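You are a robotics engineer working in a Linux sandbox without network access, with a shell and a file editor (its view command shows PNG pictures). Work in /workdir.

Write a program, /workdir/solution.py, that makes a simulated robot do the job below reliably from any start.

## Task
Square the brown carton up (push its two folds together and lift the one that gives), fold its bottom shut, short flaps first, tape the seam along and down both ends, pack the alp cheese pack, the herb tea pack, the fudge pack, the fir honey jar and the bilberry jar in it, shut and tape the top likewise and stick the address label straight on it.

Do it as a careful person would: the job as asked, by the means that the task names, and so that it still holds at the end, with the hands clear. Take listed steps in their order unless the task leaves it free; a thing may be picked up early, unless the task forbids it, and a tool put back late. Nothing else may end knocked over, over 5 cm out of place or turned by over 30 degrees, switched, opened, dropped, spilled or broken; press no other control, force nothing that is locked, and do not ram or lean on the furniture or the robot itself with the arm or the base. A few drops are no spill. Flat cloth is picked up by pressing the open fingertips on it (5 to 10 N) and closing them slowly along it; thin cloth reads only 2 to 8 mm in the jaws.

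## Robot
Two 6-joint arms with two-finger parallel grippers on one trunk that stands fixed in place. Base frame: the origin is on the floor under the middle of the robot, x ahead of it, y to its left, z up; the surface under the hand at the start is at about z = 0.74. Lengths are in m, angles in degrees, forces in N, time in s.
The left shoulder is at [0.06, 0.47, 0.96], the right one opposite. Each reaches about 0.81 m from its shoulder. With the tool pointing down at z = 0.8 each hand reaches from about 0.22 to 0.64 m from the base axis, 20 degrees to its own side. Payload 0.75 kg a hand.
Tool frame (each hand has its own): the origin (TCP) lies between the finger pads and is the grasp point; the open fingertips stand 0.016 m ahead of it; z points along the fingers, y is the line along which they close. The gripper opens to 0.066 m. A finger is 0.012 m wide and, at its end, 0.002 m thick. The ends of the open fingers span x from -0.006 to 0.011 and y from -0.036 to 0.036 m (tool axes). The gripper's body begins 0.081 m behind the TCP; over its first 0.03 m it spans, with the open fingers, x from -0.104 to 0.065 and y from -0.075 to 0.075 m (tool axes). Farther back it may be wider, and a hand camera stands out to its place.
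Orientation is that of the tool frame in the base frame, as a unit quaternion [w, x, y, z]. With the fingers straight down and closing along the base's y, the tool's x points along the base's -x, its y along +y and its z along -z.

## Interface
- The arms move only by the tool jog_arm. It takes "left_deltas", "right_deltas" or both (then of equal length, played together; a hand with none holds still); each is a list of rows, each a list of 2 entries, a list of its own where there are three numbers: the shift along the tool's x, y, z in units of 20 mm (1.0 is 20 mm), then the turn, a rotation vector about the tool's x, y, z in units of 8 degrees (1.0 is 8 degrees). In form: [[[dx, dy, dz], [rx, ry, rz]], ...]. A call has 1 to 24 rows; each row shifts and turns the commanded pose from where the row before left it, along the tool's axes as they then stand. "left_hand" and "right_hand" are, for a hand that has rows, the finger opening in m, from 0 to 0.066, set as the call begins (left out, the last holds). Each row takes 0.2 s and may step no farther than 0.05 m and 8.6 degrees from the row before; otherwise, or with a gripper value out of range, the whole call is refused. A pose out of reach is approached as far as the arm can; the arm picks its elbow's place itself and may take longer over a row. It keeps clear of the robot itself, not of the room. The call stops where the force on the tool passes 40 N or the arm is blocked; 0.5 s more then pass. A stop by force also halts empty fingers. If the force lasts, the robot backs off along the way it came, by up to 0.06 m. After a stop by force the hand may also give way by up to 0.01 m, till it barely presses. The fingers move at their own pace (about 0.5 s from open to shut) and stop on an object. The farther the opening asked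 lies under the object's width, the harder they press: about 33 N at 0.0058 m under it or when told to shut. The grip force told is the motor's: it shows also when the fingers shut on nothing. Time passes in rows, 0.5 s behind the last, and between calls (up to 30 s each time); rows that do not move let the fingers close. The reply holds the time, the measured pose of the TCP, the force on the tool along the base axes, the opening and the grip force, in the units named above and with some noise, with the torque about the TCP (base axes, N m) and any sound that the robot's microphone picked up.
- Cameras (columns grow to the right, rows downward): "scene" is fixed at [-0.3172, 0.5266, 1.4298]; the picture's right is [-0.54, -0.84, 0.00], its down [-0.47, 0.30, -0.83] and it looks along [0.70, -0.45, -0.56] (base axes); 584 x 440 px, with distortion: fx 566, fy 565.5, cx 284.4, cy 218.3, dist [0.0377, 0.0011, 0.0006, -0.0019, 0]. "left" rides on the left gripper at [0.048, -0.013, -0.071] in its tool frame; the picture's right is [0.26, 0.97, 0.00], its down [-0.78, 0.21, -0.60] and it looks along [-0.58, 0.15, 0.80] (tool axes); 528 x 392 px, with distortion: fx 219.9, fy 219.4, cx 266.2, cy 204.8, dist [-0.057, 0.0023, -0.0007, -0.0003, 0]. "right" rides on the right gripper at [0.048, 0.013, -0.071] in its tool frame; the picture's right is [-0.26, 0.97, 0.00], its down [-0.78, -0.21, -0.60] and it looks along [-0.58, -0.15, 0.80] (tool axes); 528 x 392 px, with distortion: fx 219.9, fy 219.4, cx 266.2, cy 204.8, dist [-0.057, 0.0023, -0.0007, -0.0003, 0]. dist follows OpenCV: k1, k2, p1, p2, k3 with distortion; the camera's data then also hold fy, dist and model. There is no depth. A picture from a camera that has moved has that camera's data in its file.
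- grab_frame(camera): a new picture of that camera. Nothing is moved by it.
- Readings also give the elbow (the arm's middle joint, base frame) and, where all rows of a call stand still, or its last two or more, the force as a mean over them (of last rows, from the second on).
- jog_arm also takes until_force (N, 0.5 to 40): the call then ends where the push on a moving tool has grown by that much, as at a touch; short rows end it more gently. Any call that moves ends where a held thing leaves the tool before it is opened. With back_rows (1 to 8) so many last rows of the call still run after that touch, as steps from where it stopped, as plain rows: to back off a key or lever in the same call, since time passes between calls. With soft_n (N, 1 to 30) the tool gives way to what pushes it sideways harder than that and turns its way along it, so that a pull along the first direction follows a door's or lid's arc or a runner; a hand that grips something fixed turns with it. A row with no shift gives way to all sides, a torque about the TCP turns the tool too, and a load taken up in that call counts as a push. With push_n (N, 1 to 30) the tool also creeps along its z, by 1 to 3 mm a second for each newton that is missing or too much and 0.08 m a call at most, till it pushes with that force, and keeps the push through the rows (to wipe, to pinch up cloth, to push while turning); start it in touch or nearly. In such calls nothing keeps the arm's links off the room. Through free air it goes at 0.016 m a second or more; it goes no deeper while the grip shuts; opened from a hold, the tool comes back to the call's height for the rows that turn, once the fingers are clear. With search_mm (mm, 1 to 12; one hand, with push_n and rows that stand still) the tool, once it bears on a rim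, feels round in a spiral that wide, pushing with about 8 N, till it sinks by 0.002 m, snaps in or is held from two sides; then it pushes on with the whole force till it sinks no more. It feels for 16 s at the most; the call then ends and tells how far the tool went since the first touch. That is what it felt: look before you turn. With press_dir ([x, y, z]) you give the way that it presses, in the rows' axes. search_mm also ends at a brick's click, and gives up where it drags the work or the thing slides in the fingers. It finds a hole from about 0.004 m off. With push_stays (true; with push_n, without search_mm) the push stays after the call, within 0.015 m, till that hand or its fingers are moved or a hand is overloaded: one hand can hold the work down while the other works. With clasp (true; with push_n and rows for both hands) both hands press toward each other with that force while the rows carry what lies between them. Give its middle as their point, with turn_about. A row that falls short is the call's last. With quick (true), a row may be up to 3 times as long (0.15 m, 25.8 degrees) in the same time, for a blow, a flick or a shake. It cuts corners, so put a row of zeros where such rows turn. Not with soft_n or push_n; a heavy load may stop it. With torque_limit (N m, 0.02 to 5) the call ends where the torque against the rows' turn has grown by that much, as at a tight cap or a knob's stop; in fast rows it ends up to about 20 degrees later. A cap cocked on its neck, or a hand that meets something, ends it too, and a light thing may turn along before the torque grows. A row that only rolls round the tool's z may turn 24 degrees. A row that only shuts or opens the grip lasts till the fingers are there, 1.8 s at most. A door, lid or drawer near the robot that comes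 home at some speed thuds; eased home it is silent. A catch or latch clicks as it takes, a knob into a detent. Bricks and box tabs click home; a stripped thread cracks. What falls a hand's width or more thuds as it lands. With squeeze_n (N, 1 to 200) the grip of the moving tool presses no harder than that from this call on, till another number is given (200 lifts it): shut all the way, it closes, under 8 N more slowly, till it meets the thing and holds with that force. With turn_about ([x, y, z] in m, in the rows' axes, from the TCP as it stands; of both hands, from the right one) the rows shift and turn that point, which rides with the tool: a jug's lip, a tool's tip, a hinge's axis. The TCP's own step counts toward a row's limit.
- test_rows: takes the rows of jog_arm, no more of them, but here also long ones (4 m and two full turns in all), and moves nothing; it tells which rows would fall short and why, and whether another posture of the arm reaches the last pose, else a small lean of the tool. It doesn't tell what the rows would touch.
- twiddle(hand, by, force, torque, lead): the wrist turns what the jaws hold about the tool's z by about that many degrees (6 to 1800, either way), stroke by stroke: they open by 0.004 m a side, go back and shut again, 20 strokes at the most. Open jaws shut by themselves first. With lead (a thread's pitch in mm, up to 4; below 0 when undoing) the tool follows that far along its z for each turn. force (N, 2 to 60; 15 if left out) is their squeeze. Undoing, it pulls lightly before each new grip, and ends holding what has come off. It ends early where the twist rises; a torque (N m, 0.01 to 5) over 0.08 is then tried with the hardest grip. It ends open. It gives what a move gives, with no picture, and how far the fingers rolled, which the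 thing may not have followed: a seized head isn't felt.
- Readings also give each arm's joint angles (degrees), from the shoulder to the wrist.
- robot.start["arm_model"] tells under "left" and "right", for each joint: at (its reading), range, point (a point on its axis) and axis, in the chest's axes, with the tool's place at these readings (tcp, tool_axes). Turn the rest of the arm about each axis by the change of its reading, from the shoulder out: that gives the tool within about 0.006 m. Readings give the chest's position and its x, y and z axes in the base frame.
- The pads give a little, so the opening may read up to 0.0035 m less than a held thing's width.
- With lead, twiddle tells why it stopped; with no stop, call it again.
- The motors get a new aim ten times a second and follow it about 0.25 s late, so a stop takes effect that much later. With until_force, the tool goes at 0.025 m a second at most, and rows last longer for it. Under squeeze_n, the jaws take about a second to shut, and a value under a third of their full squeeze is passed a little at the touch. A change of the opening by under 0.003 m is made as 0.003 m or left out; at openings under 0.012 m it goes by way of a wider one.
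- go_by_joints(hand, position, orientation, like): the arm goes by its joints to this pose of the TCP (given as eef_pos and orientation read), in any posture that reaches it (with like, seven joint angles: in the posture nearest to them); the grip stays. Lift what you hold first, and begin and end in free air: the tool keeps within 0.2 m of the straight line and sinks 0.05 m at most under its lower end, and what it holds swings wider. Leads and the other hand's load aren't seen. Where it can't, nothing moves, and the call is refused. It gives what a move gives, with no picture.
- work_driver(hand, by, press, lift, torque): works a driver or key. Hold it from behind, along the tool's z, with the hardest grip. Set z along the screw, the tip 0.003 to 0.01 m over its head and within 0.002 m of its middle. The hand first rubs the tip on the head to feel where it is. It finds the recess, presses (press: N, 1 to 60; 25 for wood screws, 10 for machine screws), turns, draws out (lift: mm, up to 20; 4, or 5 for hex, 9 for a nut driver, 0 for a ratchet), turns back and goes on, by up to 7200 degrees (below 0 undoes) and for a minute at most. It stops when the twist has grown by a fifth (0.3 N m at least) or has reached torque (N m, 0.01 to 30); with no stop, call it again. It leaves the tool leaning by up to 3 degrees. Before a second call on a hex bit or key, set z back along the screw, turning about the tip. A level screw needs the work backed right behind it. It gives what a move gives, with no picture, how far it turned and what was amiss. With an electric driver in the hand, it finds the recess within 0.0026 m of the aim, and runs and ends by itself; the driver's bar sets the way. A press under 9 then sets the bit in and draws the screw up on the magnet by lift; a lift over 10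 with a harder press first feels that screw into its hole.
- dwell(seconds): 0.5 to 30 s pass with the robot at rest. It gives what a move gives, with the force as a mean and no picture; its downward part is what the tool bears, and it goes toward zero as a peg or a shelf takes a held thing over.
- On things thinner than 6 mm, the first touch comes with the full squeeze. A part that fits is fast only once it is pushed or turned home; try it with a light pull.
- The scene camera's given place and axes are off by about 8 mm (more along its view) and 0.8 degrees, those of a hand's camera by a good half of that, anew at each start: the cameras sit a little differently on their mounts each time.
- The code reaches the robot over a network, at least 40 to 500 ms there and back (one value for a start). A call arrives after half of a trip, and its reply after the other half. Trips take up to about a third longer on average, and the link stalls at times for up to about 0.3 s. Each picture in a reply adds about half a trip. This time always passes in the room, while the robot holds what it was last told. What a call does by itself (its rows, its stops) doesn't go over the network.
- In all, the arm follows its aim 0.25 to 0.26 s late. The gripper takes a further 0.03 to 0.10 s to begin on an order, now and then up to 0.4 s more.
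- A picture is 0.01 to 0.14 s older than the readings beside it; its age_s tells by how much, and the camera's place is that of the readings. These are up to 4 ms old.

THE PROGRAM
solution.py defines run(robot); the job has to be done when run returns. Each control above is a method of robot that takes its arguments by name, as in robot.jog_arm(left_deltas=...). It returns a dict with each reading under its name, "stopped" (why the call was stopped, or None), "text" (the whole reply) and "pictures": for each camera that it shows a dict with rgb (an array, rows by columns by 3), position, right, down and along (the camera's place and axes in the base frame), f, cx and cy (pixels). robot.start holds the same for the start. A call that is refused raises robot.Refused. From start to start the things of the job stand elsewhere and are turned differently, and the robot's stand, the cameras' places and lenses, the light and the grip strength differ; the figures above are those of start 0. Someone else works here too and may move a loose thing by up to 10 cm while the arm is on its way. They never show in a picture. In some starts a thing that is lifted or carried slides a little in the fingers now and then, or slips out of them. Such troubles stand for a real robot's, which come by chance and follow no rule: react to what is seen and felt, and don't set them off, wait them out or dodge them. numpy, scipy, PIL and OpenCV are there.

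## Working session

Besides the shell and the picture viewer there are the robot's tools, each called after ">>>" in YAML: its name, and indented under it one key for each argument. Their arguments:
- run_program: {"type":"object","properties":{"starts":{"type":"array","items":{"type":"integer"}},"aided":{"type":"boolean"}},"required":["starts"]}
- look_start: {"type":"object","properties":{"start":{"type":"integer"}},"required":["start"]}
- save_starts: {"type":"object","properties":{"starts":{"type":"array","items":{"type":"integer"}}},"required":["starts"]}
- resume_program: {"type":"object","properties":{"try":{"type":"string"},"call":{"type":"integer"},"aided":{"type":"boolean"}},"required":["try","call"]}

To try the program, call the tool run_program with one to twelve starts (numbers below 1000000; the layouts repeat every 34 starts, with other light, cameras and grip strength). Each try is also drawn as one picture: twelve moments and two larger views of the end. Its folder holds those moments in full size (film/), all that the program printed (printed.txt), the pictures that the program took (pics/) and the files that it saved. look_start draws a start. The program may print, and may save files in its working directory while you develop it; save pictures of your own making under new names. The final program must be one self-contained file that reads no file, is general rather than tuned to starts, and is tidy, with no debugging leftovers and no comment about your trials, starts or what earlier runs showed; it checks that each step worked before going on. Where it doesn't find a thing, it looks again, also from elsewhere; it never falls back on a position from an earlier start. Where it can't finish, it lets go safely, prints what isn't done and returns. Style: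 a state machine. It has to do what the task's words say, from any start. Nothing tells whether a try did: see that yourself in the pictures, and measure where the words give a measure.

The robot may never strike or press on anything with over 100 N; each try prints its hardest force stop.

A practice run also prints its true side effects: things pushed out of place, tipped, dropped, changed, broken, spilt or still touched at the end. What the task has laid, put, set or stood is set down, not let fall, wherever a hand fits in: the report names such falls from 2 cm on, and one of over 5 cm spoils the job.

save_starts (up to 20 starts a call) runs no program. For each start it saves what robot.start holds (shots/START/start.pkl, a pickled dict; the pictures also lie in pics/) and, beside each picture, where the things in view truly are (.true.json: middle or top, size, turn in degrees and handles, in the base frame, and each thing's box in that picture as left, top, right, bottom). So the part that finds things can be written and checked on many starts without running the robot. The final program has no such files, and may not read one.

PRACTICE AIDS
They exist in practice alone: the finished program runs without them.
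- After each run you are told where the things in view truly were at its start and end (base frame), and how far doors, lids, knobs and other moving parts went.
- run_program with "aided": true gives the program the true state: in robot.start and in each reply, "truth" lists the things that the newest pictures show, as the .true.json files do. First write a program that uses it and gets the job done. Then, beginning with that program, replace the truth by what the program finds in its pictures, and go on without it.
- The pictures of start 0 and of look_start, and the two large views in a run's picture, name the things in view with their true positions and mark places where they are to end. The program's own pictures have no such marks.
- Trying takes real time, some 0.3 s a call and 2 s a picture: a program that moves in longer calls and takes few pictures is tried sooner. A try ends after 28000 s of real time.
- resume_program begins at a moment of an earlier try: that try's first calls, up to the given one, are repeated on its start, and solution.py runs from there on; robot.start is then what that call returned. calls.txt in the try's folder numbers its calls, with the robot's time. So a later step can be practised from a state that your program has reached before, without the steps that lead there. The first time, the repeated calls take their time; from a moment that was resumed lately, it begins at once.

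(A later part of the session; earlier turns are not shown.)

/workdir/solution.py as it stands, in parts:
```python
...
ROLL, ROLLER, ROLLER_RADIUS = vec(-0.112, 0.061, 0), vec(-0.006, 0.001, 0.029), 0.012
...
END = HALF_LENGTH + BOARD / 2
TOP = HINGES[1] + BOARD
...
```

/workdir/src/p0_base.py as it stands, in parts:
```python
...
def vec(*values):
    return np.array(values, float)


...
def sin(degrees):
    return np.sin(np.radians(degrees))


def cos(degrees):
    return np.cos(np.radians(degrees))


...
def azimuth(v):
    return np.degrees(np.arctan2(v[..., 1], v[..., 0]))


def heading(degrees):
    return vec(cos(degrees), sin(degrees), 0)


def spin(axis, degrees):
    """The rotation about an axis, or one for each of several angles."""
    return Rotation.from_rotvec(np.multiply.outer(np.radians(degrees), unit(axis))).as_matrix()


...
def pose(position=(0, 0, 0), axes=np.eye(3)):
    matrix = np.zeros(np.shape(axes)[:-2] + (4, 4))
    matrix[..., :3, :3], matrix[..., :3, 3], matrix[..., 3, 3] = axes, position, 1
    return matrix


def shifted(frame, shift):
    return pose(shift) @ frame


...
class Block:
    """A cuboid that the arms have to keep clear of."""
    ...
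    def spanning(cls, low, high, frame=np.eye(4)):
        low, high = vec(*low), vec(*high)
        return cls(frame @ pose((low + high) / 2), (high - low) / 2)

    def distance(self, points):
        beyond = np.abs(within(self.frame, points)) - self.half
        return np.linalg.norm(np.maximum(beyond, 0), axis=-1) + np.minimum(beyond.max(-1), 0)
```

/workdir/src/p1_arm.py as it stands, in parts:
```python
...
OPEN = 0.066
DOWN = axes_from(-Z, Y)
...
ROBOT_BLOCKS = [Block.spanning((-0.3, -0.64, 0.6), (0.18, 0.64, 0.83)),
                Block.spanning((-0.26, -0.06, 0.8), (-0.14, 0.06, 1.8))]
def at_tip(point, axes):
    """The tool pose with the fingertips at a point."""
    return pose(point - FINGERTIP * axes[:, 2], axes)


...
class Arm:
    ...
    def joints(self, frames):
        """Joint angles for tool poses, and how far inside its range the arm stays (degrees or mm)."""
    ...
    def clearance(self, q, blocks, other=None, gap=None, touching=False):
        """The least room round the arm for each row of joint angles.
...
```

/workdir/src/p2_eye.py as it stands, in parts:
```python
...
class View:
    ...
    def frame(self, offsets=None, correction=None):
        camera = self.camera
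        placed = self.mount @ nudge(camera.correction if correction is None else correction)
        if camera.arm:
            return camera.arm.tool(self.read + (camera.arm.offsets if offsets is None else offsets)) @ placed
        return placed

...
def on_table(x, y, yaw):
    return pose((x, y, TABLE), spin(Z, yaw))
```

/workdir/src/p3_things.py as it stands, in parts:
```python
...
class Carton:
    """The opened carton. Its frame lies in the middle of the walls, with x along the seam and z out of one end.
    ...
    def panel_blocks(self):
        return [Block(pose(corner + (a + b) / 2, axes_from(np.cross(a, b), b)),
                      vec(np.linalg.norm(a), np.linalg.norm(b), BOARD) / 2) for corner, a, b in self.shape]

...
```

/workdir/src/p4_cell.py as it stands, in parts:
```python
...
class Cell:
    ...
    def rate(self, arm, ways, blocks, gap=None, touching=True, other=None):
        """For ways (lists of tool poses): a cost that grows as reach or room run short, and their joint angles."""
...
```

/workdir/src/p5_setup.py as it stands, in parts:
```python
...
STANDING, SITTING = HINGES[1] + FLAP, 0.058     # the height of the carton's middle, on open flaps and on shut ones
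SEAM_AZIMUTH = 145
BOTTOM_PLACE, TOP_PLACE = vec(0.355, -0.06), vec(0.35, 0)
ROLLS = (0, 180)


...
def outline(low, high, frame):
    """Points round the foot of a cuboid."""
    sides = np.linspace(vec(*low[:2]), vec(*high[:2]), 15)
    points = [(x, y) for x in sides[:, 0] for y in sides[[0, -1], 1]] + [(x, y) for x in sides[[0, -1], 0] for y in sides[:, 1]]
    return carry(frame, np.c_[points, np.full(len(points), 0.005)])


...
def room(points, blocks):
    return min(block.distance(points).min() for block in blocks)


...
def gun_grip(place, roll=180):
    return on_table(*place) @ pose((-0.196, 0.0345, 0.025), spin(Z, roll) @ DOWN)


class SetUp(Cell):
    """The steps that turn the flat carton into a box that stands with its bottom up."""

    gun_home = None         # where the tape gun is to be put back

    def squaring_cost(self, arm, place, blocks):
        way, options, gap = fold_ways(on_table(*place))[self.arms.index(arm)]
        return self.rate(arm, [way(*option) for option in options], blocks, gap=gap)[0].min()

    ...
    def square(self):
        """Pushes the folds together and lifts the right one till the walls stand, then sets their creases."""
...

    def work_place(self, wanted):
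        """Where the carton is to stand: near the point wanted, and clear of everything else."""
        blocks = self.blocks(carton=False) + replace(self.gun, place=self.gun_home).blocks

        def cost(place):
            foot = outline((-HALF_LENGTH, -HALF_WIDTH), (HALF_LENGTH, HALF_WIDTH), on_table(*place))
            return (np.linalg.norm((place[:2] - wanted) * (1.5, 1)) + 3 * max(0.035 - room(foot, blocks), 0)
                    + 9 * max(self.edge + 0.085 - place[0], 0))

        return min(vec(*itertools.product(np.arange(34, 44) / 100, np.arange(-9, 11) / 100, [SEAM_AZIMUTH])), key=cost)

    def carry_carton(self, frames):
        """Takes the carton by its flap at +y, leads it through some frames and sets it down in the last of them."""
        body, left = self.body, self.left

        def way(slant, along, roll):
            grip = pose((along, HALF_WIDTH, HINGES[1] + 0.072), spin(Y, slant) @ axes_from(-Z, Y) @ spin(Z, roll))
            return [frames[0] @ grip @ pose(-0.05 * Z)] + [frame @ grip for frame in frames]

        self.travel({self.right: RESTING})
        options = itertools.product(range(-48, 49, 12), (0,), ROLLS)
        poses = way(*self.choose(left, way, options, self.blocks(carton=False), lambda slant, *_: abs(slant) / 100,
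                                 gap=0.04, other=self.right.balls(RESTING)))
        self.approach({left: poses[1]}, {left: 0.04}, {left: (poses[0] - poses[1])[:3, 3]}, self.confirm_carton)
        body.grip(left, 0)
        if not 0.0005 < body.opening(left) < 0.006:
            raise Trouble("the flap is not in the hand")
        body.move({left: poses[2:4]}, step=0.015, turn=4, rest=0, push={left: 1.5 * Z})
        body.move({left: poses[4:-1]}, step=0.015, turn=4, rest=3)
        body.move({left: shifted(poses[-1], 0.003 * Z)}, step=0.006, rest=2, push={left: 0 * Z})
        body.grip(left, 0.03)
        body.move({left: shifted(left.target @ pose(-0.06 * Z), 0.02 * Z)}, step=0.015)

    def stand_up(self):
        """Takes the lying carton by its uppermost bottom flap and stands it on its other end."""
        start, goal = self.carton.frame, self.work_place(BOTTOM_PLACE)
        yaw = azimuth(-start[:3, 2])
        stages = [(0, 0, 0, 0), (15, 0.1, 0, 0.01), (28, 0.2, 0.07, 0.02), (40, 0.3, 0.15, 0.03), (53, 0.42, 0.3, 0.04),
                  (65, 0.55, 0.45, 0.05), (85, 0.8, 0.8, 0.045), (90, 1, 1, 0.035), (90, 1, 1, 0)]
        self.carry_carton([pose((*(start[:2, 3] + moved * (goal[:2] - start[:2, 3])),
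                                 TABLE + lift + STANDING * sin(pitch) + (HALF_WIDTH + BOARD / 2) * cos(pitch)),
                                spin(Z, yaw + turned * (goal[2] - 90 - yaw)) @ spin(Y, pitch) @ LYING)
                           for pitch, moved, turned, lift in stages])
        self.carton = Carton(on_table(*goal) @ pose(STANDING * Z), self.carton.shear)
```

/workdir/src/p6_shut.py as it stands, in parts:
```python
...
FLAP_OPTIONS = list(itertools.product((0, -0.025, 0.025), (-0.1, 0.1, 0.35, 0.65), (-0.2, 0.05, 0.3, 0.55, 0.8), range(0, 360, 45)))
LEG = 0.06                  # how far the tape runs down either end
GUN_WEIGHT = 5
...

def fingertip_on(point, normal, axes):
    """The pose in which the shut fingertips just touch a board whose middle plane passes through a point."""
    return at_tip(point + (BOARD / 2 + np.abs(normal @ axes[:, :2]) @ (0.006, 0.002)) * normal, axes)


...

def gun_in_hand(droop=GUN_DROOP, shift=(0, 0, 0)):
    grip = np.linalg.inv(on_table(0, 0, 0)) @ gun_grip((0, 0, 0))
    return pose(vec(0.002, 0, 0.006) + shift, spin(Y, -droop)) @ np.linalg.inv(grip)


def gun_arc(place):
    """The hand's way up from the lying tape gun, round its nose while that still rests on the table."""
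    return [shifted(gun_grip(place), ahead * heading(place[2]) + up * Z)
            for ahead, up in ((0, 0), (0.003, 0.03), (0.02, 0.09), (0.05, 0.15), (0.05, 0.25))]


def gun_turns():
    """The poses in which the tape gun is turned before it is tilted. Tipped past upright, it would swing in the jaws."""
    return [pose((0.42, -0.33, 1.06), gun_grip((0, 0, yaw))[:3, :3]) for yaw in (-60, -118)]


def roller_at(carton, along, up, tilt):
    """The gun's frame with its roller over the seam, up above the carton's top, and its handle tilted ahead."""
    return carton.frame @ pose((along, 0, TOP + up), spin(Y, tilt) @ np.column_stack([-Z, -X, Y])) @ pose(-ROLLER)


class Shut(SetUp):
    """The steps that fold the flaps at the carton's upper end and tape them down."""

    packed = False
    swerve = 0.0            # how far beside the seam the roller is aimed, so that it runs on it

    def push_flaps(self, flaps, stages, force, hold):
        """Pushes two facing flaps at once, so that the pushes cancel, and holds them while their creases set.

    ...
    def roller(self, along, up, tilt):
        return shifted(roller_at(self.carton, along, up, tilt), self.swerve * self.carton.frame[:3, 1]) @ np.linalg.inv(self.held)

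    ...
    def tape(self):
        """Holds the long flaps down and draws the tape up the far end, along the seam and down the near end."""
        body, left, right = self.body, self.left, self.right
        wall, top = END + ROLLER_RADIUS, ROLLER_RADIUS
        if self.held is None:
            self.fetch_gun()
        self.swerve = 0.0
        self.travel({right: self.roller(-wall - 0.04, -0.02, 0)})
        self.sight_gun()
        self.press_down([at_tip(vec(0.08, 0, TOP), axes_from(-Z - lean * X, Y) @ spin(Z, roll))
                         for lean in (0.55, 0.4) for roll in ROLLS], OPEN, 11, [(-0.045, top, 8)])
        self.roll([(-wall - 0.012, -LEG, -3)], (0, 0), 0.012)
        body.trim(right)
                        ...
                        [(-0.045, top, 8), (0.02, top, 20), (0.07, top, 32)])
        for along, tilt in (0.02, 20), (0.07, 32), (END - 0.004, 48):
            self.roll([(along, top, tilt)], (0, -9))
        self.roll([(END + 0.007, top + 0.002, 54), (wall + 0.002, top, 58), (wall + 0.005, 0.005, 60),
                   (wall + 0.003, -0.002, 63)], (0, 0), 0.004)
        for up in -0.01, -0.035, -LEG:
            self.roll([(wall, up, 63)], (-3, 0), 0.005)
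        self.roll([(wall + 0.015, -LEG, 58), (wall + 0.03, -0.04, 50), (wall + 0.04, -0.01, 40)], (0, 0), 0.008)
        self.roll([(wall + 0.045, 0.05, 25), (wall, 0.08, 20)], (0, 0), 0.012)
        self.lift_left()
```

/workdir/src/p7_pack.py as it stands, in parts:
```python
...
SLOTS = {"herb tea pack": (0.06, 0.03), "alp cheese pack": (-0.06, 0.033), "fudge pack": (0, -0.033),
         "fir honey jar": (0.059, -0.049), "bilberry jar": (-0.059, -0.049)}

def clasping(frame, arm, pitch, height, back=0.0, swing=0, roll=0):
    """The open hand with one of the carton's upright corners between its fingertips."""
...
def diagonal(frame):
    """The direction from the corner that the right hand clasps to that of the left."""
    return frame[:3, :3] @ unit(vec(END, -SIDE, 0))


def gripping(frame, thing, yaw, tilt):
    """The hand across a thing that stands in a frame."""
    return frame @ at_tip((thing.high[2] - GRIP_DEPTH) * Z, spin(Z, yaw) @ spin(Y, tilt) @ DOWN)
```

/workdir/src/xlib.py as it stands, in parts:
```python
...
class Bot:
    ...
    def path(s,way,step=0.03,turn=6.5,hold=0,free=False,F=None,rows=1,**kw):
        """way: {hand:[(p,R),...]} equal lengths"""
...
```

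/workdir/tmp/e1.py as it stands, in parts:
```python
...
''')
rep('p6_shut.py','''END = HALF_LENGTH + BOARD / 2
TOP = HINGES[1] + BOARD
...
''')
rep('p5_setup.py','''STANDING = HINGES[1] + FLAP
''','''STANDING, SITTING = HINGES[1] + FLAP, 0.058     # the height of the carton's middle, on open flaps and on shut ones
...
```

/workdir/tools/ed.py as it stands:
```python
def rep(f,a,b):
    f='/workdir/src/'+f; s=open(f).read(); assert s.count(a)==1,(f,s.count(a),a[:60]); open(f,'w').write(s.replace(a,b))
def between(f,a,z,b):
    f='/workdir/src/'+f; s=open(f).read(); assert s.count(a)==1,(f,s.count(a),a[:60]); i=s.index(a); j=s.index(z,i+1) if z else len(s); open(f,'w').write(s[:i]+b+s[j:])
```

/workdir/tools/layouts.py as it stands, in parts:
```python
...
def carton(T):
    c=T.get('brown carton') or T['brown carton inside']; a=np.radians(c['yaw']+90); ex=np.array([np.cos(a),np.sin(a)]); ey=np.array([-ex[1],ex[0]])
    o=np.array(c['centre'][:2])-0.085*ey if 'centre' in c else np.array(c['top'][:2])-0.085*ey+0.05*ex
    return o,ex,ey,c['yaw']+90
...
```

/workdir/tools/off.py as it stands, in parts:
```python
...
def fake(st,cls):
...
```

```bash
cd /workdir; cat > tmp/t8.py <<'E'
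import sys; sys.path.insert(0,'/workdir/tools')
from off import *
j=fake(4,Shut); j.loose=[]; r,l=j.right,j.left; j.flat=None
# clasp feasibility map for a sitting / standing carton
for z,h in (0.798,0.02),(0.882,0.0):
  for x,y in (0.36,0),(0.28,0.05),(0.44,-0.06),(0.44,0.06),(0.3,-0.12):
    row=[]
    for az in range(60,200,10):
        F=pose((x,y,z),spin(Z,az)); t=''
        for a in l,r:
            ways=[[clasping(F,a,p,h,b,s,ro) for b in (0.06,0)] for p in (-20,-35,-50) for s in (0,-12,12) for ro in (0,180)]
            c=j.rate(a,ways,j.fixed,gap=OPEN)[0].min(); t+='%x'%min(15,int(c*4)) if c<99 else '-'
        row.append(f'{az}:{t}')
    print(z,x,y,' '.join(row))
def turn_stages(F,mid,end,azm,aze,sg=1):
    out=[]; d0=azimuth(diagonal(F)); c0=F[:3,3]
    for k in np.linspace(0,1,5): out.append((pose(c0+(mid-c0)*(k*k,k*k,k),spin(Z,(azm-d0)*k*k)@F[:3,:3]),-(1-0.5*k)))
    B=out[-1][0][:3,:3]
    for t in range(15,181,15): out.append((pose(mid,spin(heading(azm),sg*t)@B),-0.5*cos(t)))
    B=out[-1][0][:3,:3]
    for k in np.linspace(0,1,5)[1:]: m=1-(1-k)**2; out.append((pose(mid+(end-mid)*(m,m,k),spin(Z,(aze-azm)*m)@B),0.5+0.5*k))
    return out
for az in 135,155,170:
  for sg in 1,-1:
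    F=pose((0.355,-0.05,0.882),spin(Z,az)); row=[]
    for aze in 60,90,110,125,135:
        S=turn_stages(F,vec(0.37,-0.03,0.97),vec(0.36,-0.02,0.8),90,aze,sg); t=''
        for a in l,r:
            for ro in 0,180:
                ways=[[clasping(f,a,p*sh,-0.02,0,s,ro) for f,sh in S] for p in (35,45) for s in (0,-8,8)]
                c=j.rate(a,ways,j.fixed,gap=OPEN)[0].min(); t+='%x'%min(15,int(c*4)) if c<99 else '-'
            t+=' '
        row.append(f'{aze}:{t}')
    print(az,sg,' '.join(row))
E
python3 tmp/t8.py
```

```text
0.798 0.36 0 60:-7 70:-7 80:27 90:03 100:00 110:00 120:00 130:00 140:00 150:00 160:00 170:10 180:70 190:7-
0.798 0.28 0.05 60:27 70:07 80:07 90:07 100:07 110:03 120:00 130:00 140:00 150:00 160:70 170:70 180:70 190:70
0.798 0.44 -0.06 60:-0 70:-0 80:-0 90:-0 100:00 110:00 120:00 130:00 140:00 150:00 160:00 170:02 180:0- 190:0-
0.798 0.44 0.06 60:-0 70:-0 80:-0 90:80 100:00 110:00 120:00 130:00 140:00 150:00 160:00 170:0- 180:0- 190:0-
0.798 0.3 -0.12 60:-7 70:-7 80:-7 90:07 100:07 110:00 120:00 130:00 140:00 150:00 160:80 170:70 180:70 190:70
0.882 0.36 0 60:-0 70:-0 80:10 90:00 100:00 110:00 120:00 130:00 140:00 150:00 160:00 170:00 180:00 190:0-
0.882 0.28 0.05 60:20 70:00 80:00 90:00 100:00 110:00 120:00 130:00 140:00 150:00 160:00 170:00 180:00 190:00
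0.882 0.44 -0.06 60:-0 70:-0 80:-0 90:-0 100:00 110:00 120:00 130:00 140:00 150:00 160:00 170:00 180:0- 190:0-
0.882 0.44 0.06 60:-0 70:-0 80:-0 90:20 100:00 110:00 120:00 130:00 140:00 150:00 160:00 170:0- 180:0- 190:0-
0.882 0.3 -0.12 60:-0 70:-0 80:-0 90:00 100:00 110:00 120:00 130:00 140:00 150:00 160:00 170:00 180:00 190:00
135 1 60:0- 0-  90:0- 0-  110:1- 0-  125:-- 0-  135:-- 0- 
135 -1 60:-0 -0  90:-0 -0  110:-1 -0  125:-- -0  135:-- -0 
155 1 60:0- 0-  90:0- 0-  110:1- 0-  125:-- 0-  135:-- 0- 
155 -1 60:-0 -0  90:-0 -0  110:-- -0  125:-- -0  135:-- -0 
170 1 60:2- 0-  90:2- 0-  110:-- 0-  125:-- 0-  135:-- 0- 
170 -1 60:-0 -0  90:-0 -0  110:-- -0  125:-- -0  135:-- -0 
```

```bash
cd /workdir; cat > tmp/e.py <<'E'
import sys; sys.path.insert(0,'/workdir/tools')
from ed import *
# gun geometry for taping moves up, so that the work place can be judged by it
rep('p5_setup.py','''SEAM_AZIMUTH = 145
BOTTOM_PLACE, TOP_PLACE = vec(0.355, -0.06), vec(0.35, 0)
ROLLS = (0, 180)
''','''BOTTOM_PLACE, TOP_PLACE = vec(0.355, -0.05, 153), vec(0.35, 0.01, 155)
ROLLS = (0, 180)
LEG = 0.06                  # how far the tape runs down either end
WALL = END + ROLLER_RADIUS  # where the roller runs along an end
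GUN_WEIGHT = 5
GUN_DROOP = 48              # the gun turns in the jaws by its own weight, till its handle meets the palm
GUN_BALLS = vec((0, 0, 0.014, 0.016), (0, 0, 0.044, 0.016), (-0.03, 0.015, 0.029, 0.033), (-0.065, 0.03, 0.029, 0.033),
                *[(*(ROLL + 0.025 * heading(a))[:2], 0.029, 0.037) for a in (0, 90, 180, 270)],
                (-0.17, 0.035, 0.015, 0.02), (-0.17, 0.06, 0.015, 0.02))
''')
between('p6_shut.py','LEG = 0.06','\n\ndef fingertip_on','')
between('p6_shut.py','def gun_in_hand','def gun_arc','')
between('p6_shut.py','def roller_at','class Shut','')
rep('p5_setup.py','''class SetUp(Cell):''','''def gun_in_hand(droop=GUN_DROOP, shift=(0, 0, 0)):
    grip = np.linalg.inv(on_table(0, 0, 0)) @ gun_grip((0, 0, 0))
    return pose(vec(0.002, 0, 0.006) + shift, spin(Y, -droop)) @ np.linalg.inv(grip)


def roller_at(along, up, tilt):
    """The gun's frame in the carton's, with its roller over the seam, up above the top, and its handle tilted ahead."""
    return pose((along, 0, TOP + up), spin(Y, tilt) @ np.column_stack([-Z, -X, Y])) @ pose(-ROLLER)


def footprint(frame):
    return outline((-END, -SIDE), (END, SIDE), on_table(*frame[:2, 3], azimuth(frame[:3, 0])))


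class SetUp(Cell):''')
between('p5_setup.py','    def work_place','    def carry_carton','''    def taping_costs(self, frames):
        """How hard it is for the right arm to tape a carton in each of some frames."""
        stages = [(-WALL - 0.04, -0.02, 0), (-WALL, -LEG, -3), (0, 0.012, 15), (WALL, 0, 63), (WALL, -LEG, 63),
                  (WALL + 0.04, -0.01, 40), (WALL + 0.02, 0.05, 25)]
        guns = np.array(frames)[:, None] @ np.array([roller_at(*stage) for stage in stages])
        margins = self.right.joints((guns @ np.linalg.inv(gun_in_hand())).reshape(-1, 4, 4))[1].reshape(len(guns), -1).min(1)
        balls = GUN_BALLS[:, :3] @ np.swapaxes(guns[..., :3, :3], -1, -2) + guns[..., None, :3, 3]
        clear = np.min([(block.distance(balls) - GUN_BALLS[:, 3]).min((1, 2))
                        for block in self.blocks(self.gun, carton=False) + ROBOT_BLOCKS], 0)
        return np.maximum(1 - margins / 10, 0) ** 2 + np.maximum(1 - clear / 0.015, 0) ** 2

    def work_place(self, wanted, height):
        """The frame in which the carton is to stand: near the place wanted, clear of everything and easy to tape."""
        blocks = self.blocks(self.gun, carton=False) + replace(self.gun, place=self.gun_home).blocks
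        places = vec(*itertools.product(np.arange(33, 44) / 100, np.arange(-10, 9) / 100, range(140, 165, 5)))
        frames = [on_table(*place) @ pose(height * Z) for place in places]
        crowding = [max(1 - room(footprint(frame), blocks) / 0.035, 0) for frame in frames]
        return frames[np.argmin(self.taping_costs(frames) + np.square(crowding) + 60 * np.maximum(self.edge + 0.08 - places[:, 0], 0)
                                + np.linalg.norm((places - wanted) * (6, 4, 0.015), axis=1))]

''')
rep('p5_setup.py','''        start, goal = self.carton.frame, self.work_place(BOTTOM_PLACE)
        yaw = azimuth(-start[:3, 2])
''','''        start, goal = self.carton.frame, self.work_place(BOTTOM_PLACE, STANDING)
        yaw, turn = azimuth(-start[:3, 2]), azimuth(goal[:3, 1] * -1) - azimuth(-start[:3, 2])
''')
rep('p5_setup.py','moved * (goal[:2] - start[:2, 3])','moved * (goal - start)[:2, 3]')
rep('p5_setup.py','turned * (goal[2] - 90 - yaw)','turned * turn')
rep('p5_setup.py','Carton(on_table(*goal) @ pose(STANDING * Z), self.carton.shear)','Carton(goal, self.carton.shear)')
rep('p5_setup.py','azimuth(goal[:3, 1] * -1) - azimuth(-start[:3, 2])','azimuth(-goal[:3, 1]) - azimuth(-start[:3, 2])')
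rep('p6_shut.py','shifted(roller_at(self.carton, along, up, tilt), self.swerve * self.carton.frame[:3, 1]) @ np.linalg.inv(self.held)',
 'self.carton.frame @ shifted(roller_at(along, up, tilt), self.swerve * Y) @ np.linalg.inv(self.held)')
rep('p6_shut.py','''        wall, top = END + ROLLER_RADIUS, ROLLER_RADIUS
''','''        wall, top = WALL, ROLLER_RADIUS
''')
rep('p6_shut.py','[(wall + 0.045, 0.05, 25), (wall, 0.08, 20)]','[(wall + 0.035, 0.02, 32), (wall + 0.02, 0.05, 25), (wall - 0.01, 0.08, 20)]')
E
python3 tmp/e.py; cat > tmp/t9.py <<'E'
import sys; sys.path.insert(0,'/workdir/tools')
from off import *
for st in range(34):
    j=fake(st,Shut); t=time.time(); out=[]
    for w,h in (BOTTOM_PLACE,STANDING),(TOP_PLACE,SITTING):
        F=j.work_place(w,h); out.append(f"({F[0,3]:.2f} {F[1,3]:.2f} {azimuth(F[:3,0]):.0f}) c{j.taping_costs([F])[0]:.2f} gun{room(footprint(F),j.gun.blocks)*1000:.0f} oth{room(footprint(F),j.blocks(j.gun,carton=False))*1000:.0f}")
    print(st,f'edge {j.edge:.2f} flat',j.flat.round(2),*out,'nogun'*('tape gun' in j.missing),f'{time.time()-t:.1f}s')
E
python3 tmp/t9.py
```

```text
0 edge 0.22 flat [ 0.43 -0.08 27.  ] (0.35 -0.05 155) c0.00 gun131 oth129 (0.38 -0.01 150) c0.05 gun156 oth72  0.6s
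1 edge 0.24 flat [0.42 0.   0.  ] (0.35 -0.05 155) c0.00 gun50 oth142 (0.38 -0.01 150) c0.05 gun76 oth112 nogun 0.6s
2 edge 0.24 flat [ 0.41  0.04 11.  ] (0.35 -0.03 150) c0.00 gun30 oth140 (0.38 -0.01 150) c0.05 gun35 oth112 nogun 0.6s
3 edge 0.24 flat [ 0.47 -0.1   0.  ] (0.35 -0.05 155) c0.00 gun161 oth64 (0.38 -0.03 150) c0.04 gun167 oth34 nogun 0.6s
4 edge 0.20 flat [ 0.29 -0.01 12.  ] (0.35 -0.05 155) c0.00 gun80 oth86 (0.38 -0.01 150) c0.05 gun108 oth56  0.6s
5 edge 0.24 flat [0.37 0.05 0.  ] (0.35 -0.01 155) c0.00 gun32 oth142 (0.39 0.01 155) c0.03 gun52 oth104 nogun 0.6s
6 edge 0.24 flat [ 0.42 -0.04 12.  ] (0.35 -0.05 155) c0.00 gun83 oth142 (0.38 -0.01 150) c0.05 gun112 oth87 nogun 0.6s
7 edge 0.20 flat [0.45 0.04 5.  ] (0.35 -0.03 155) c0.00 gun32 oth146 (0.38 -0.01 150) c0.05 gun45 oth117  0.6s
8 edge 0.19 flat [ 0.35 -0.13 31.  ] (0.35 -0.05 155) c0.00 gun136 oth80 (0.38 -0.02 150) c0.04 gun157 oth32  0.6s
9 edge 0.24 flat [ 0.42 -0.1   0.  ] (0.35 -0.05 155) c0.00 gun144 oth109 (0.38 -0.01 150) c0.05 gun176 oth54 nogun 0.6s
10 edge 0.24 flat [ 0.47 -0.1   0.  ] (0.35 -0.05 155) c0.00 gun161 oth90 (0.38 -0.01 150) c0.05 gun185 oth33 nogun 0.6s
11 edge 0.24 flat [ 0.49 -0.07  7.  ] (0.35 -0.05 155) c0.00 gun147 oth77 (0.38 -0.03 150) c0.04 gun147 oth37 nogun 0.6s
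12 edge 0.24 flat [ 0.35 -0.06  8.  ] (0.35 -0.05 155) c0.00 gun98 oth139 (0.38 -0.01 150) c0.05 gun132 oth80 nogun 0.6s
13 edge 0.19 flat [ 0.43 -0.04  0.  ] (0.35 -0.05 155) c0.00 gun110 oth95 (0.38 -0.01 150) c0.05 gun133 oth66  0.6s
14 edge 0.24 flat [0.42 0.1  0.  ] (0.33 0.00 155) c0.00 gun14 oth156 (0.39 0.03 155) c0.05 gun22 oth104  0.6s
15 edge 0.24 flat [0.42 0.   0.  ] (0.35 -0.05 155) c0.00 gun50 oth142 (0.38 -0.01 150) c0.05 gun76 oth112 nogun 0.6s
16 edge 0.24 flat [ 0.45 -0.08  9.  ] (0.35 -0.05 155) c0.00 gun138 oth142 (0.38 -0.01 150) c0.05 gun165 oth112 nogun 0.6s
17 edge 0.24 flat [ 0.43 -0.04 21.  ] (0.35 -0.05 155) c0.00 gun89 oth142 (0.38 -0.01 150) c0.05 gun114 oth112 nogun 0.6s
18 edge 0.24 flat [  0.38   0.12 -15.  ] (0.35 -0.05 155) c0.00 gun80 oth142 (0.38 -0.01 150) c0.05 gun91 oth112  0.6s
19 edge 0.33 flat [0.46 0.11 5.  ] (0.40 -0.02 150) c0.14 gun24 oth147 (0.41 -0.01 155) c0.00 gun34 oth156  0.6s
20 edge 0.22 flat [  0.45   0.12 -11.  ] (0.35 -0.05 155) c0.00 gun-5 oth120 (0.39 0.03 155) c0.05 gun0 oth86  0.6s
21 edge 0.23 flat [ 0.38 -0.05  7.  ] (0.35 -0.05 155) c0.00 gun115 oth155 (0.38 -0.01 150) c0.05 gun149 oth126  0.6s
22 edge 0.24 flat [ 0.35  0.03 14.  ] (0.35 -0.03 155) c0.00 gun32 oth142 (0.38 -0.01 150) c0.05 gun46 oth112 nogun 0.6s
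23 edge 0.24 flat [0.42 0.   0.  ] (0.35 -0.05 155) c0.00 gun50 oth138 (0.38 -0.01 150) c0.05 gun76 oth104 nogun 0.6s
24 edge 0.24 flat [ 0.42 -0.03 16.  ] (0.35 -0.05 155) c0.00 gun76 oth142 (0.38 -0.01 150) c0.05 gun105 oth110 nogun 0.6s
25 edge 0.24 flat [ 0.43  0.05 -4.  ] (0.35 -0.01 155) c0.00 gun36 oth142 (0.39 0.01 155) c0.03 gun52 oth104  0.6s
26 edge 0.22 flat [ 0.44 -0.06  3.  ] (0.35 -0.05 155) c0.00 gun133 oth137 (0.38 -0.01 150) c0.05 gun163 oth107  0.6s
27 edge 0.24 flat [ 0.34 -0.13  7.  ] (0.35 -0.05 155) c0.00 gun170 oth53 (0.39 -0.03 155) c0.03 gun191 oth35 nogun 0.6s
28 edge 0.24 flat [ 0.34  0.06 13.  ] (0.35 0.00 155) c0.00 gun29 oth142 (0.39 0.01 155) c0.03 gun46 oth104 nogun 0.6s
29 edge 0.24 flat [ 0.47 -0.1   0.  ] (0.35 -0.05 155) c0.00 gun161 oth130 (0.38 -0.01 150) c0.05 gun185 oth73 nogun 0.6s
30 edge 0.24 flat [ 0.37 -0.05  0.  ] (0.35 -0.05 155) c0.00 gun92 oth102 (0.38 -0.01 150) c0.05 gun126 oth59 nogun 0.6s
31 edge 0.24 flat [ 0.44 -0.11 -8.  ] (0.35 -0.05 155) c0.00 gun155 oth132 (0.38 -0.01 150) c0.05 gun185 oth83 nogun 0.6s
32 edge 0.24 flat [0.47 0.05 0.  ] (0.35 -0.05 155) c0.00 gun34 oth142 (0.38 -0.01 150) c0.05 gun42 oth112  0.6s
33 edge 0.24 flat [  0.36   0.02 -25.  ] (0.35 -0.04 155) c0.00 gun33 oth142 (0.38 -0.01 150) c0.05 gun57 oth112 nogun 0.6s
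```

```bash
cd /workdir; cat > tmp/t10.py <<'E'
import sys; sys.path.insert(0,'/workdir/tools')
from off import *
j=fake(4,Shut); j.loose=[]; r,l=j.right,j.left; j.flat=None
G={g.name.split()[-2]:g for g in j.goods}; order=['cheese','tea','fudge','honey','bilberry']
A={'cheese':(-0.066,-0.015,0),'tea':(0.064,-0.03,90),'fudge':(0.006,0.035,90),'honey':(-0.062,0.048,0),'bilberry':(0.066,0.05,0)}
B={k:(u,-v,a) for k,(u,v,a) in A.items()}
C={'cheese':(-0.066,0.015,0),'tea':(0.064,-0.03,90),'fudge':(0.007,0.0,90),'honey':(-0.062,-0.048,0),'bilberry':(0.066,0.05,0)}
D={'cheese':(-0.055,-0.033,90),'tea':(0.064,-0.03,90),'fudge':(0.005,0.035,90),'honey':(-0.055,0.047,0),'bilberry':(0.066,0.05,0)}
for name,S in zip('ABCD',(A,B,C,D)):
  print(name)
  for x,y,az in (0.38,-0.01,150),(0.39,-0.03,155),(0.41,-0.01,155),(0.38,0.03,155):
    j.carton=Carton(pose((x,y,0.798),spin(Z,az)),90,np.full(4,-62.)); blocks=j.carton.panel_blocks[:8]; t=''
    for k in order:
        g=G[k]; u,v,a=S[k]; F=j.carton.frame@pose((u,v,FLOOR),spin(Z,a))
        yaws=(0,180) if 'pack' in g.name else range(0,360,15); opts=[(yaw,tilt) for yaw in yaws for tilt in range(-36,37,6)]
        ways=[[shifted(gripping(F,g,yaw,tilt),h*Z) for h in (0.125,0.05,0.003)] for yaw,tilt in opts]
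        c,q=j.rate(l,ways,blocks,gap=2*g.high[1]+0.008,touching=False); b=c.argmin()
        t+=f' {k} {c[b]:.1f} {opts[b]} m{l.joints(np.array(ways[b]))[1].min():.0f} r{1000*l.clearance(q[b],blocks,None,2*g.high[1]+0.008).min():.0f} n{(c<2).sum()} |'
        blocks=blocks+[Block.spanning(g.low,g.high,F)]
    print(' ',x,y,az,t)
E
python3 tmp/t10.py
```

```text
A
  0.38 -0.01 150  cheese 0.8 (180, -18) m9 r6 n4 | tea 1.0 (0, 0) m24 r5 n8 | fudge 2.2 (0, -6) m7 r-0 n0 | honey 1.5 (315, 24) m8 r3 n8 | bilberry 1.2 (75, -30) m19 r3 n23 |
  0.39 -0.03 155  cheese 1.5 (0, 24) m7 r3 n2 | tea 1.0 (0, 0) m20 r5 n8 | fudge inf (0, -36) m9 r-12 n0 | honey 2.0 (135, -30) m7 r1 n1 | bilberry 1.2 (75, -30) m15 r3 n23 |
  0.41 -0.01 155  cheese 1.4 (0, 24) m9 r3 n2 | tea 1.0 (0, 0) m21 r5 n8 | fudge 3.6 (180, 12) m1 r-3 n0 | honey 1.9 (135, -30) m8 r1 n2 | bilberry 1.2 (75, -30) m16 r3 n23 |
  0.38 0.03 155  cheese 0.4 (0, 12) m13 r9 n8 | tea 1.0 (0, 0) m29 r5 n8 | fudge 2.0 (0, -6) m15 r-0 n0 | honey 0.5 (105, -24) m11 r8 n15 | bilberry 1.2 (75, -30) m25 r3 n23 |
B
  0.38 -0.01 150  cheese 1.4 (180, -24) m10 r3 n4 | tea 1.0 (180, 0) m18 r5 n8 | fudge 2.0 (180, -6) m10 r-0 n0 | honey 2.1 (45, 30) m6 r1 n0 | bilberry 1.3 (285, -24) m12 r3 n22 |
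  0.39 -0.03 155  cheese 2.4 (0, 30) m6 r-1 n0 | tea 1.0 (180, 0) m12 r5 n8 | fudge 2.1 (0, -18) m13 r-1 n0 | honey 2.5 (210, -36) m7 r-1 n0 | bilberry 1.3 (105, 18) m10 r3 n19 |
  0.41 -0.01 155  cheese 1.8 (0, 24) m3 r3 n2 | tea 1.0 (0, 0) m14 r5 n8 | fudge 2.1 (0, -18) m14 r-1 n0 | honey 2.4 (30, 36) m9 r-1 n0 | bilberry 1.3 (105, 18) m12 r3 n20 |
  0.38 0.03 155  cheese 0.4 (0, 12) m9 r9 n6 | tea 1.0 (0, 0) m24 r5 n8 | fudge 2.0 (0, 6) m17 r-0 n0 | honey 0.9 (240, -18) m8 r6 n11 | bilberry 1.2 (285, -30) m15 r3 n23 |
C
  0.38 -0.01 150  cheese 1.4 (180, -24) m10 r3 n4 | tea 1.0 (0, 0) m24 r5 n8 | fudge inf (0, -36) m14 r-15 n0 | honey 2.1 (45, 30) m6 r1 n0 | bilberry 0.8 (75, -24) m19 r6 n23 |
  0.39 -0.03 155  cheese 2.4 (0, 30) m6 r-1 n0 | tea 1.0 (0, 0) m20 r5 n8 | fudge inf (0, -36) m12 r-15 n0 | honey 2.5 (210, -36) m7 r-1 n0 | bilberry 0.8 (75, -24) m15 r6 n23 |
  0.41 -0.01 155  cheese 1.8 (0, 24) m3 r3 n2 | tea 1.0 (0, 0) m21 r5 n8 | fudge inf (0, -36) m12 r-15 n0 | honey 2.4 (30, 36) m9 r-1 n0 | bilberry 0.8 (75, -24) m16 r6 n23 |
  0.38 0.03 155  cheese 0.4 (0, 12) m9 r9 n6 | tea 1.0 (0, 0) m29 r5 n8 | fudge inf (0, -36) m21 r-15 n0 | honey 0.9 (240, -18) m8 r6 n11 | bilberry 0.8 (75, -24) m25 r6 n23 |
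D
  0.38 -0.01 150  cheese inf (0, -36) m3 r-18 n0 | tea 1.0 (0, 0) m24 r5 n8 | fudge 2.3 (0, -6) m6 r-0 n0 | honey 1.3 (120, -24) m7 r4 n8 | bilberry 1.1 (75, -24) m19 r4 n23 |
  0.39 -0.03 155  cheese inf (0, -36) m1 r-18 n0 | tea 1.0 (0, 0) m20 r5 n8 | fudge inf (0, -36) m9 r-11 n0 | honey 1.9 (135, -30) m9 r1 n2 | bilberry 1.1 (75, -24) m15 r4 n23 |
  0.41 -0.01 155  cheese inf (0, -36) m-0 r-18 n0 | tea 1.0 (0, 0) m21 r5 n8 | fudge 3.7 (0, -12) m0 r-3 n0 | honey 1.9 (135, -30) m10 r1 n6 | bilberry 1.1 (75, -24) m16 r4 n23 |
  0.38 0.03 155  cheese 1.4 (180, 0) m3 r6 n2 | tea 1.0 (0, 0) m29 r5 n8 | fudge 2.0 (0, -6) m15 r-0 n0 | honey 0.9 (120, -18) m13 r5 n17 | bilberry 1.1 (75, -24) m25 r4 n23 |
```

```bash
cd /workdir; cat > tmp/t10.py <<'E'
import sys; sys.path.insert(0,'/workdir/tools')
from off import *
j=fake(4,Shut); j.loose=[]; r,l=j.right,j.left; j.flat=None
G={g.name.split()[-2]:g for g in j.goods}; order=['cheese','tea','fudge','honey','bilberry']
A={'cheese':(-0.064,-0.015,0),'tea':(0.066,-0.03,90),'fudge':(0.008,0.032,90),'honey':(-0.056,0.047,0),'bilberry':(0.068,0.05,0)}
D={'cheese':(-0.055,-0.033,90),'tea':(0.064,-0.03,90),'fudge':(0.005,0.033,90),'honey':(-0.055,0.047,0),'bilberry':(0.066,0.05,0)}
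E={k:(u,-v,a) for k,(u,v,a) in D.items()}
for name,S in zip('ADE',(A,D,E)):
  print(name)
  for x,y,az in (0.38,-0.01,150),(0.39,-0.03,155),(0.41,-0.01,155),(0.38,0.03,155):
    j.carton=Carton(pose((x,y,0.798),spin(Z,az)),90,np.full(4,-62.)); blocks=j.carton.panel_blocks[:8]; t=''
    for k in order:
        g=G[k]; u,v,a=S[k]; F=j.carton.frame@pose((u,v,FLOOR),spin(Z,a))
        yaws=(0,180) if 'pack' in g.name else range(0,360,15); opts=[(yaw,tilt,sk) for yaw in yaws for tilt in range(-36,37,6) for sk in (0,-6,6,-12,12)]
        def hand(yaw,tilt,sk): return F@pose((0,0,0.026*abs(sin(sk))+0.02),spin(Z,yaw)@spin(X,sk))@at_tip((g.high[2]-0.017-0.02)*Z,spin(Y,tilt)@DOWN)
        ways=[[shifted(hand(*o),h*Z) for h in (0.125,0.05,0.004)] for o in opts]
        c,q=j.rate(l,ways,blocks,gap=2*g.high[1]+0.008,touching=False); c=c+np.array([abs(o[2])/30 for o in opts]); b=c.argmin()
        t+=f' {k} {c[b]:.1f} {opts[b]} m{l.joints(np.array(ways[b]))[1].min():.0f} r{1000*l.clearance(q[b],blocks,None,2*g.high[1]+0.008).min():.0f} n{(c<2).sum()} |'
        blocks=blocks+[Block.spanning(g.low,g.high,F)]
    print(' ',x,y,az,t)
E
python3 tmp/t10.py
```

```text
A
  0.38 -0.01 150  cheese 0.2 (0, 24, -6) m11 r18 n20 | tea 0.4 (0, 6, -12) m14 r17 n26 | fudge 1.7 (0, 0, 6) m10 r2 n2 | honey 0.7 (120, -24, 6) m11 r8 n45 | bilberry 0.9 (60, -18, 0) m16 r5 n83 |
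  0.39 -0.03 155  cheese 0.3 (180, -30, 6) m9 r15 n14 | tea 0.4 (180, 0, 12) m11 r15 n20 | fudge 2.1 (0, 0, 12) m8 r2 n0 | honey 0.9 (120, -30, 6) m9 r7 n24 | bilberry 1.0 (60, -18, 0) m11 r5 n53 |
  0.41 -0.01 155  cheese 0.2 (180, -30, 6) m10 r15 n14 | tea 0.4 (180, 0, 12) m12 r15 n21 | fudge 2.0 (0, 0, 12) m10 r2 n0 | honey 0.9 (120, -30, 6) m10 r7 n27 | bilberry 0.9 (60, -18, 0) m12 r5 n62 |
  0.38 0.03 155  cheese 0.2 (180, -12, 0) m14 r12 n34 | tea 0.4 (0, 6, -12) m21 r17 n28 | fudge 1.7 (0, 0, 6) m18 r2 n4 | honey 0.5 (105, -24, 0) m12 r8 n101 | bilberry 0.9 (60, -18, 0) m23 r5 n97 |
D
  0.38 -0.01 150  cheese 0.7 (180, 0, -12) m9 r11 n4 | tea 0.3 (180, 0, 6) m20 r12 n27 | fudge 1.9 (0, 0, 6) m10 r2 n2 | honey 0.9 (120, -24, 0) m8 r6 n46 | bilberry 0.9 (75, -24, 0) m20 r5 n93 |
  0.39 -0.03 155  cheese 4.0 (0, -6, 12) m1 r-3 n0 | tea 0.3 (180, 0, 6) m16 r12 n20 | fudge 2.2 (0, 0, 12) m6 r2 n0 | honey 1.1 (135, -36, 6) m13 r5 n23 | bilberry 0.9 (75, -24, 0) m15 r5 n66 |
  0.41 -0.01 155  cheese 3.7 (0, -6, 12) m3 r-3 n0 | tea 0.3 (180, 0, 6) m17 r12 n21 | fudge 2.0 (0, 0, 12) m9 r2 n1 | honey 1.1 (135, -36, 6) m15 r5 n28 | bilberry 0.9 (75, -24, 0) m16 r5 n72 |
  0.38 0.03 155  cheese 0.2 (0, 6, 6) m11 r17 n16 | tea 0.3 (180, 0, 6) m26 r12 n29 | fudge 1.8 (0, -6, 0) m15 r1 n7 | honey 0.7 (105, -24, -6) m8 r9 n105 | bilberry 0.9 (75, -24, 0) m25 r5 n107 |
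E
  0.38 -0.01 150  cheese 0.5 (0, -24, 12) m9 r16 n7 | tea 0.3 (0, 0, -6) m14 r12 n29 | fudge 1.8 (180, 0, -6) m17 r2 n4 | honey 1.1 (45, 36, 6) m12 r5 n31 | bilberry 0.9 (285, -24, 0) m13 r5 n87 |
  0.39 -0.03 155  cheese 1.2 (0, -30, 12) m5 r8 n2 | tea 0.3 (0, -6, -6) m11 r12 n21 | fudge 1.8 (180, 0, -6) m12 r2 n2 | honey 1.4 (45, 36, 6) m6 r5 n6 | bilberry 1.1 (285, -18, 0) m11 r4 n59 |
  0.41 -0.01 155  cheese 0.9 (0, -24, 12) m4 r16 n2 | tea 0.3 (180, 6, 6) m12 r12 n24 | fudge 1.8 (180, 0, -6) m13 r2 n2 | honey 1.3 (225, -36, -6) m8 r5 n11 | bilberry 1.0 (300, -18, 0) m10 r5 n67 |
  0.38 0.03 155  cheese 0.2 (0, -18, 6) m12 r19 n21 | tea 0.3 (0, 0, -6) m21 r12 n29 | fudge 1.6 (0, 6, -12) m8 r4 n10 | honey 0.8 (60, 18, 0) m10 r6 n83 | bilberry 0.9 (285, -24, 0) m19 r5 n97 |
```

```bash
cd /workdir; python3 - <<'E'
s=open('tmp/t10.py').read()
s=s.replace("A={'cheese':(-0.064,-0.015,0),'tea':(0.066,-0.03,90),'fudge':(0.008,0.032,90),'honey':(-0.056,0.047,0),'bilberry':(0.068,0.05,0)}","A={'cheese':(-0.066,-0.026,0),'tea':(0.07,-0.03,90),'fudge':(0.006,0.033,90),'honey':(-0.062,0.042,0),'bilberry':(0.07,0.05,0)}")
s=s.replace("zip('ADE',(A,D,E))","zip('A',(A,))").replace("n{(c<2).sum()} |'","n{(c<2).sum()} b{np.argmin([l.clearance(q[b],[x],None,2*g.high[1]+0.008).min() for x in blocks])} |'")
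exec(s)
E
```

```text
A
  0.38 -0.01 150  cheese 0.3 (180, -24, 6) m12 r13 n18 b3 | tea 0.5 (180, 0, 12) m17 r13 n18 b0 | fudge 1.6 (0, -6, 0) m7 r3 n9 b9 | honey 0.5 (120, -24, 6) m10 r10 n59 b10 | bilberry 0.8 (60, -24, -6) m11 r8 n72 b1 |
  0.39 -0.03 155  cheese 0.4 (180, -36, 12) m10 r15 n10 b3 | tea 0.5 (180, 0, 12) m12 r13 n12 b0 | fudge 2.1 (0, 0, 12) m7 r2 n0 b5 | honey 0.7 (135, -36, 6) m13 r8 n33 b8 | bilberry 0.9 (75, -24, -6) m11 r7 n50 b10 |
  0.41 -0.01 155  cheese 0.4 (0, 24, -6) m8 r13 n16 b3 | tea 0.5 (180, 0, 12) m13 r13 n14 b0 | fudge 2.0 (0, 0, 12) m10 r2 n1 b5 | honey 0.6 (120, -30, 6) m9 r9 n37 b10 | bilberry 0.9 (255, 18, 6) m12 r7 n56 b10 |
  0.38 0.03 155  cheese 0.3 (0, 12, -6) m12 r13 n28 b3 | tea 0.5 (180, 0, 12) m24 r13 n19 b0 | fudge 1.2 (0, -12, -12) m8 r7 n19 b9 | honey 0.2 (120, -18, 0) m12 r11 n129 b8 | bilberry 0.7 (60, -24, -6) m18 r8 n84 b1 |
```

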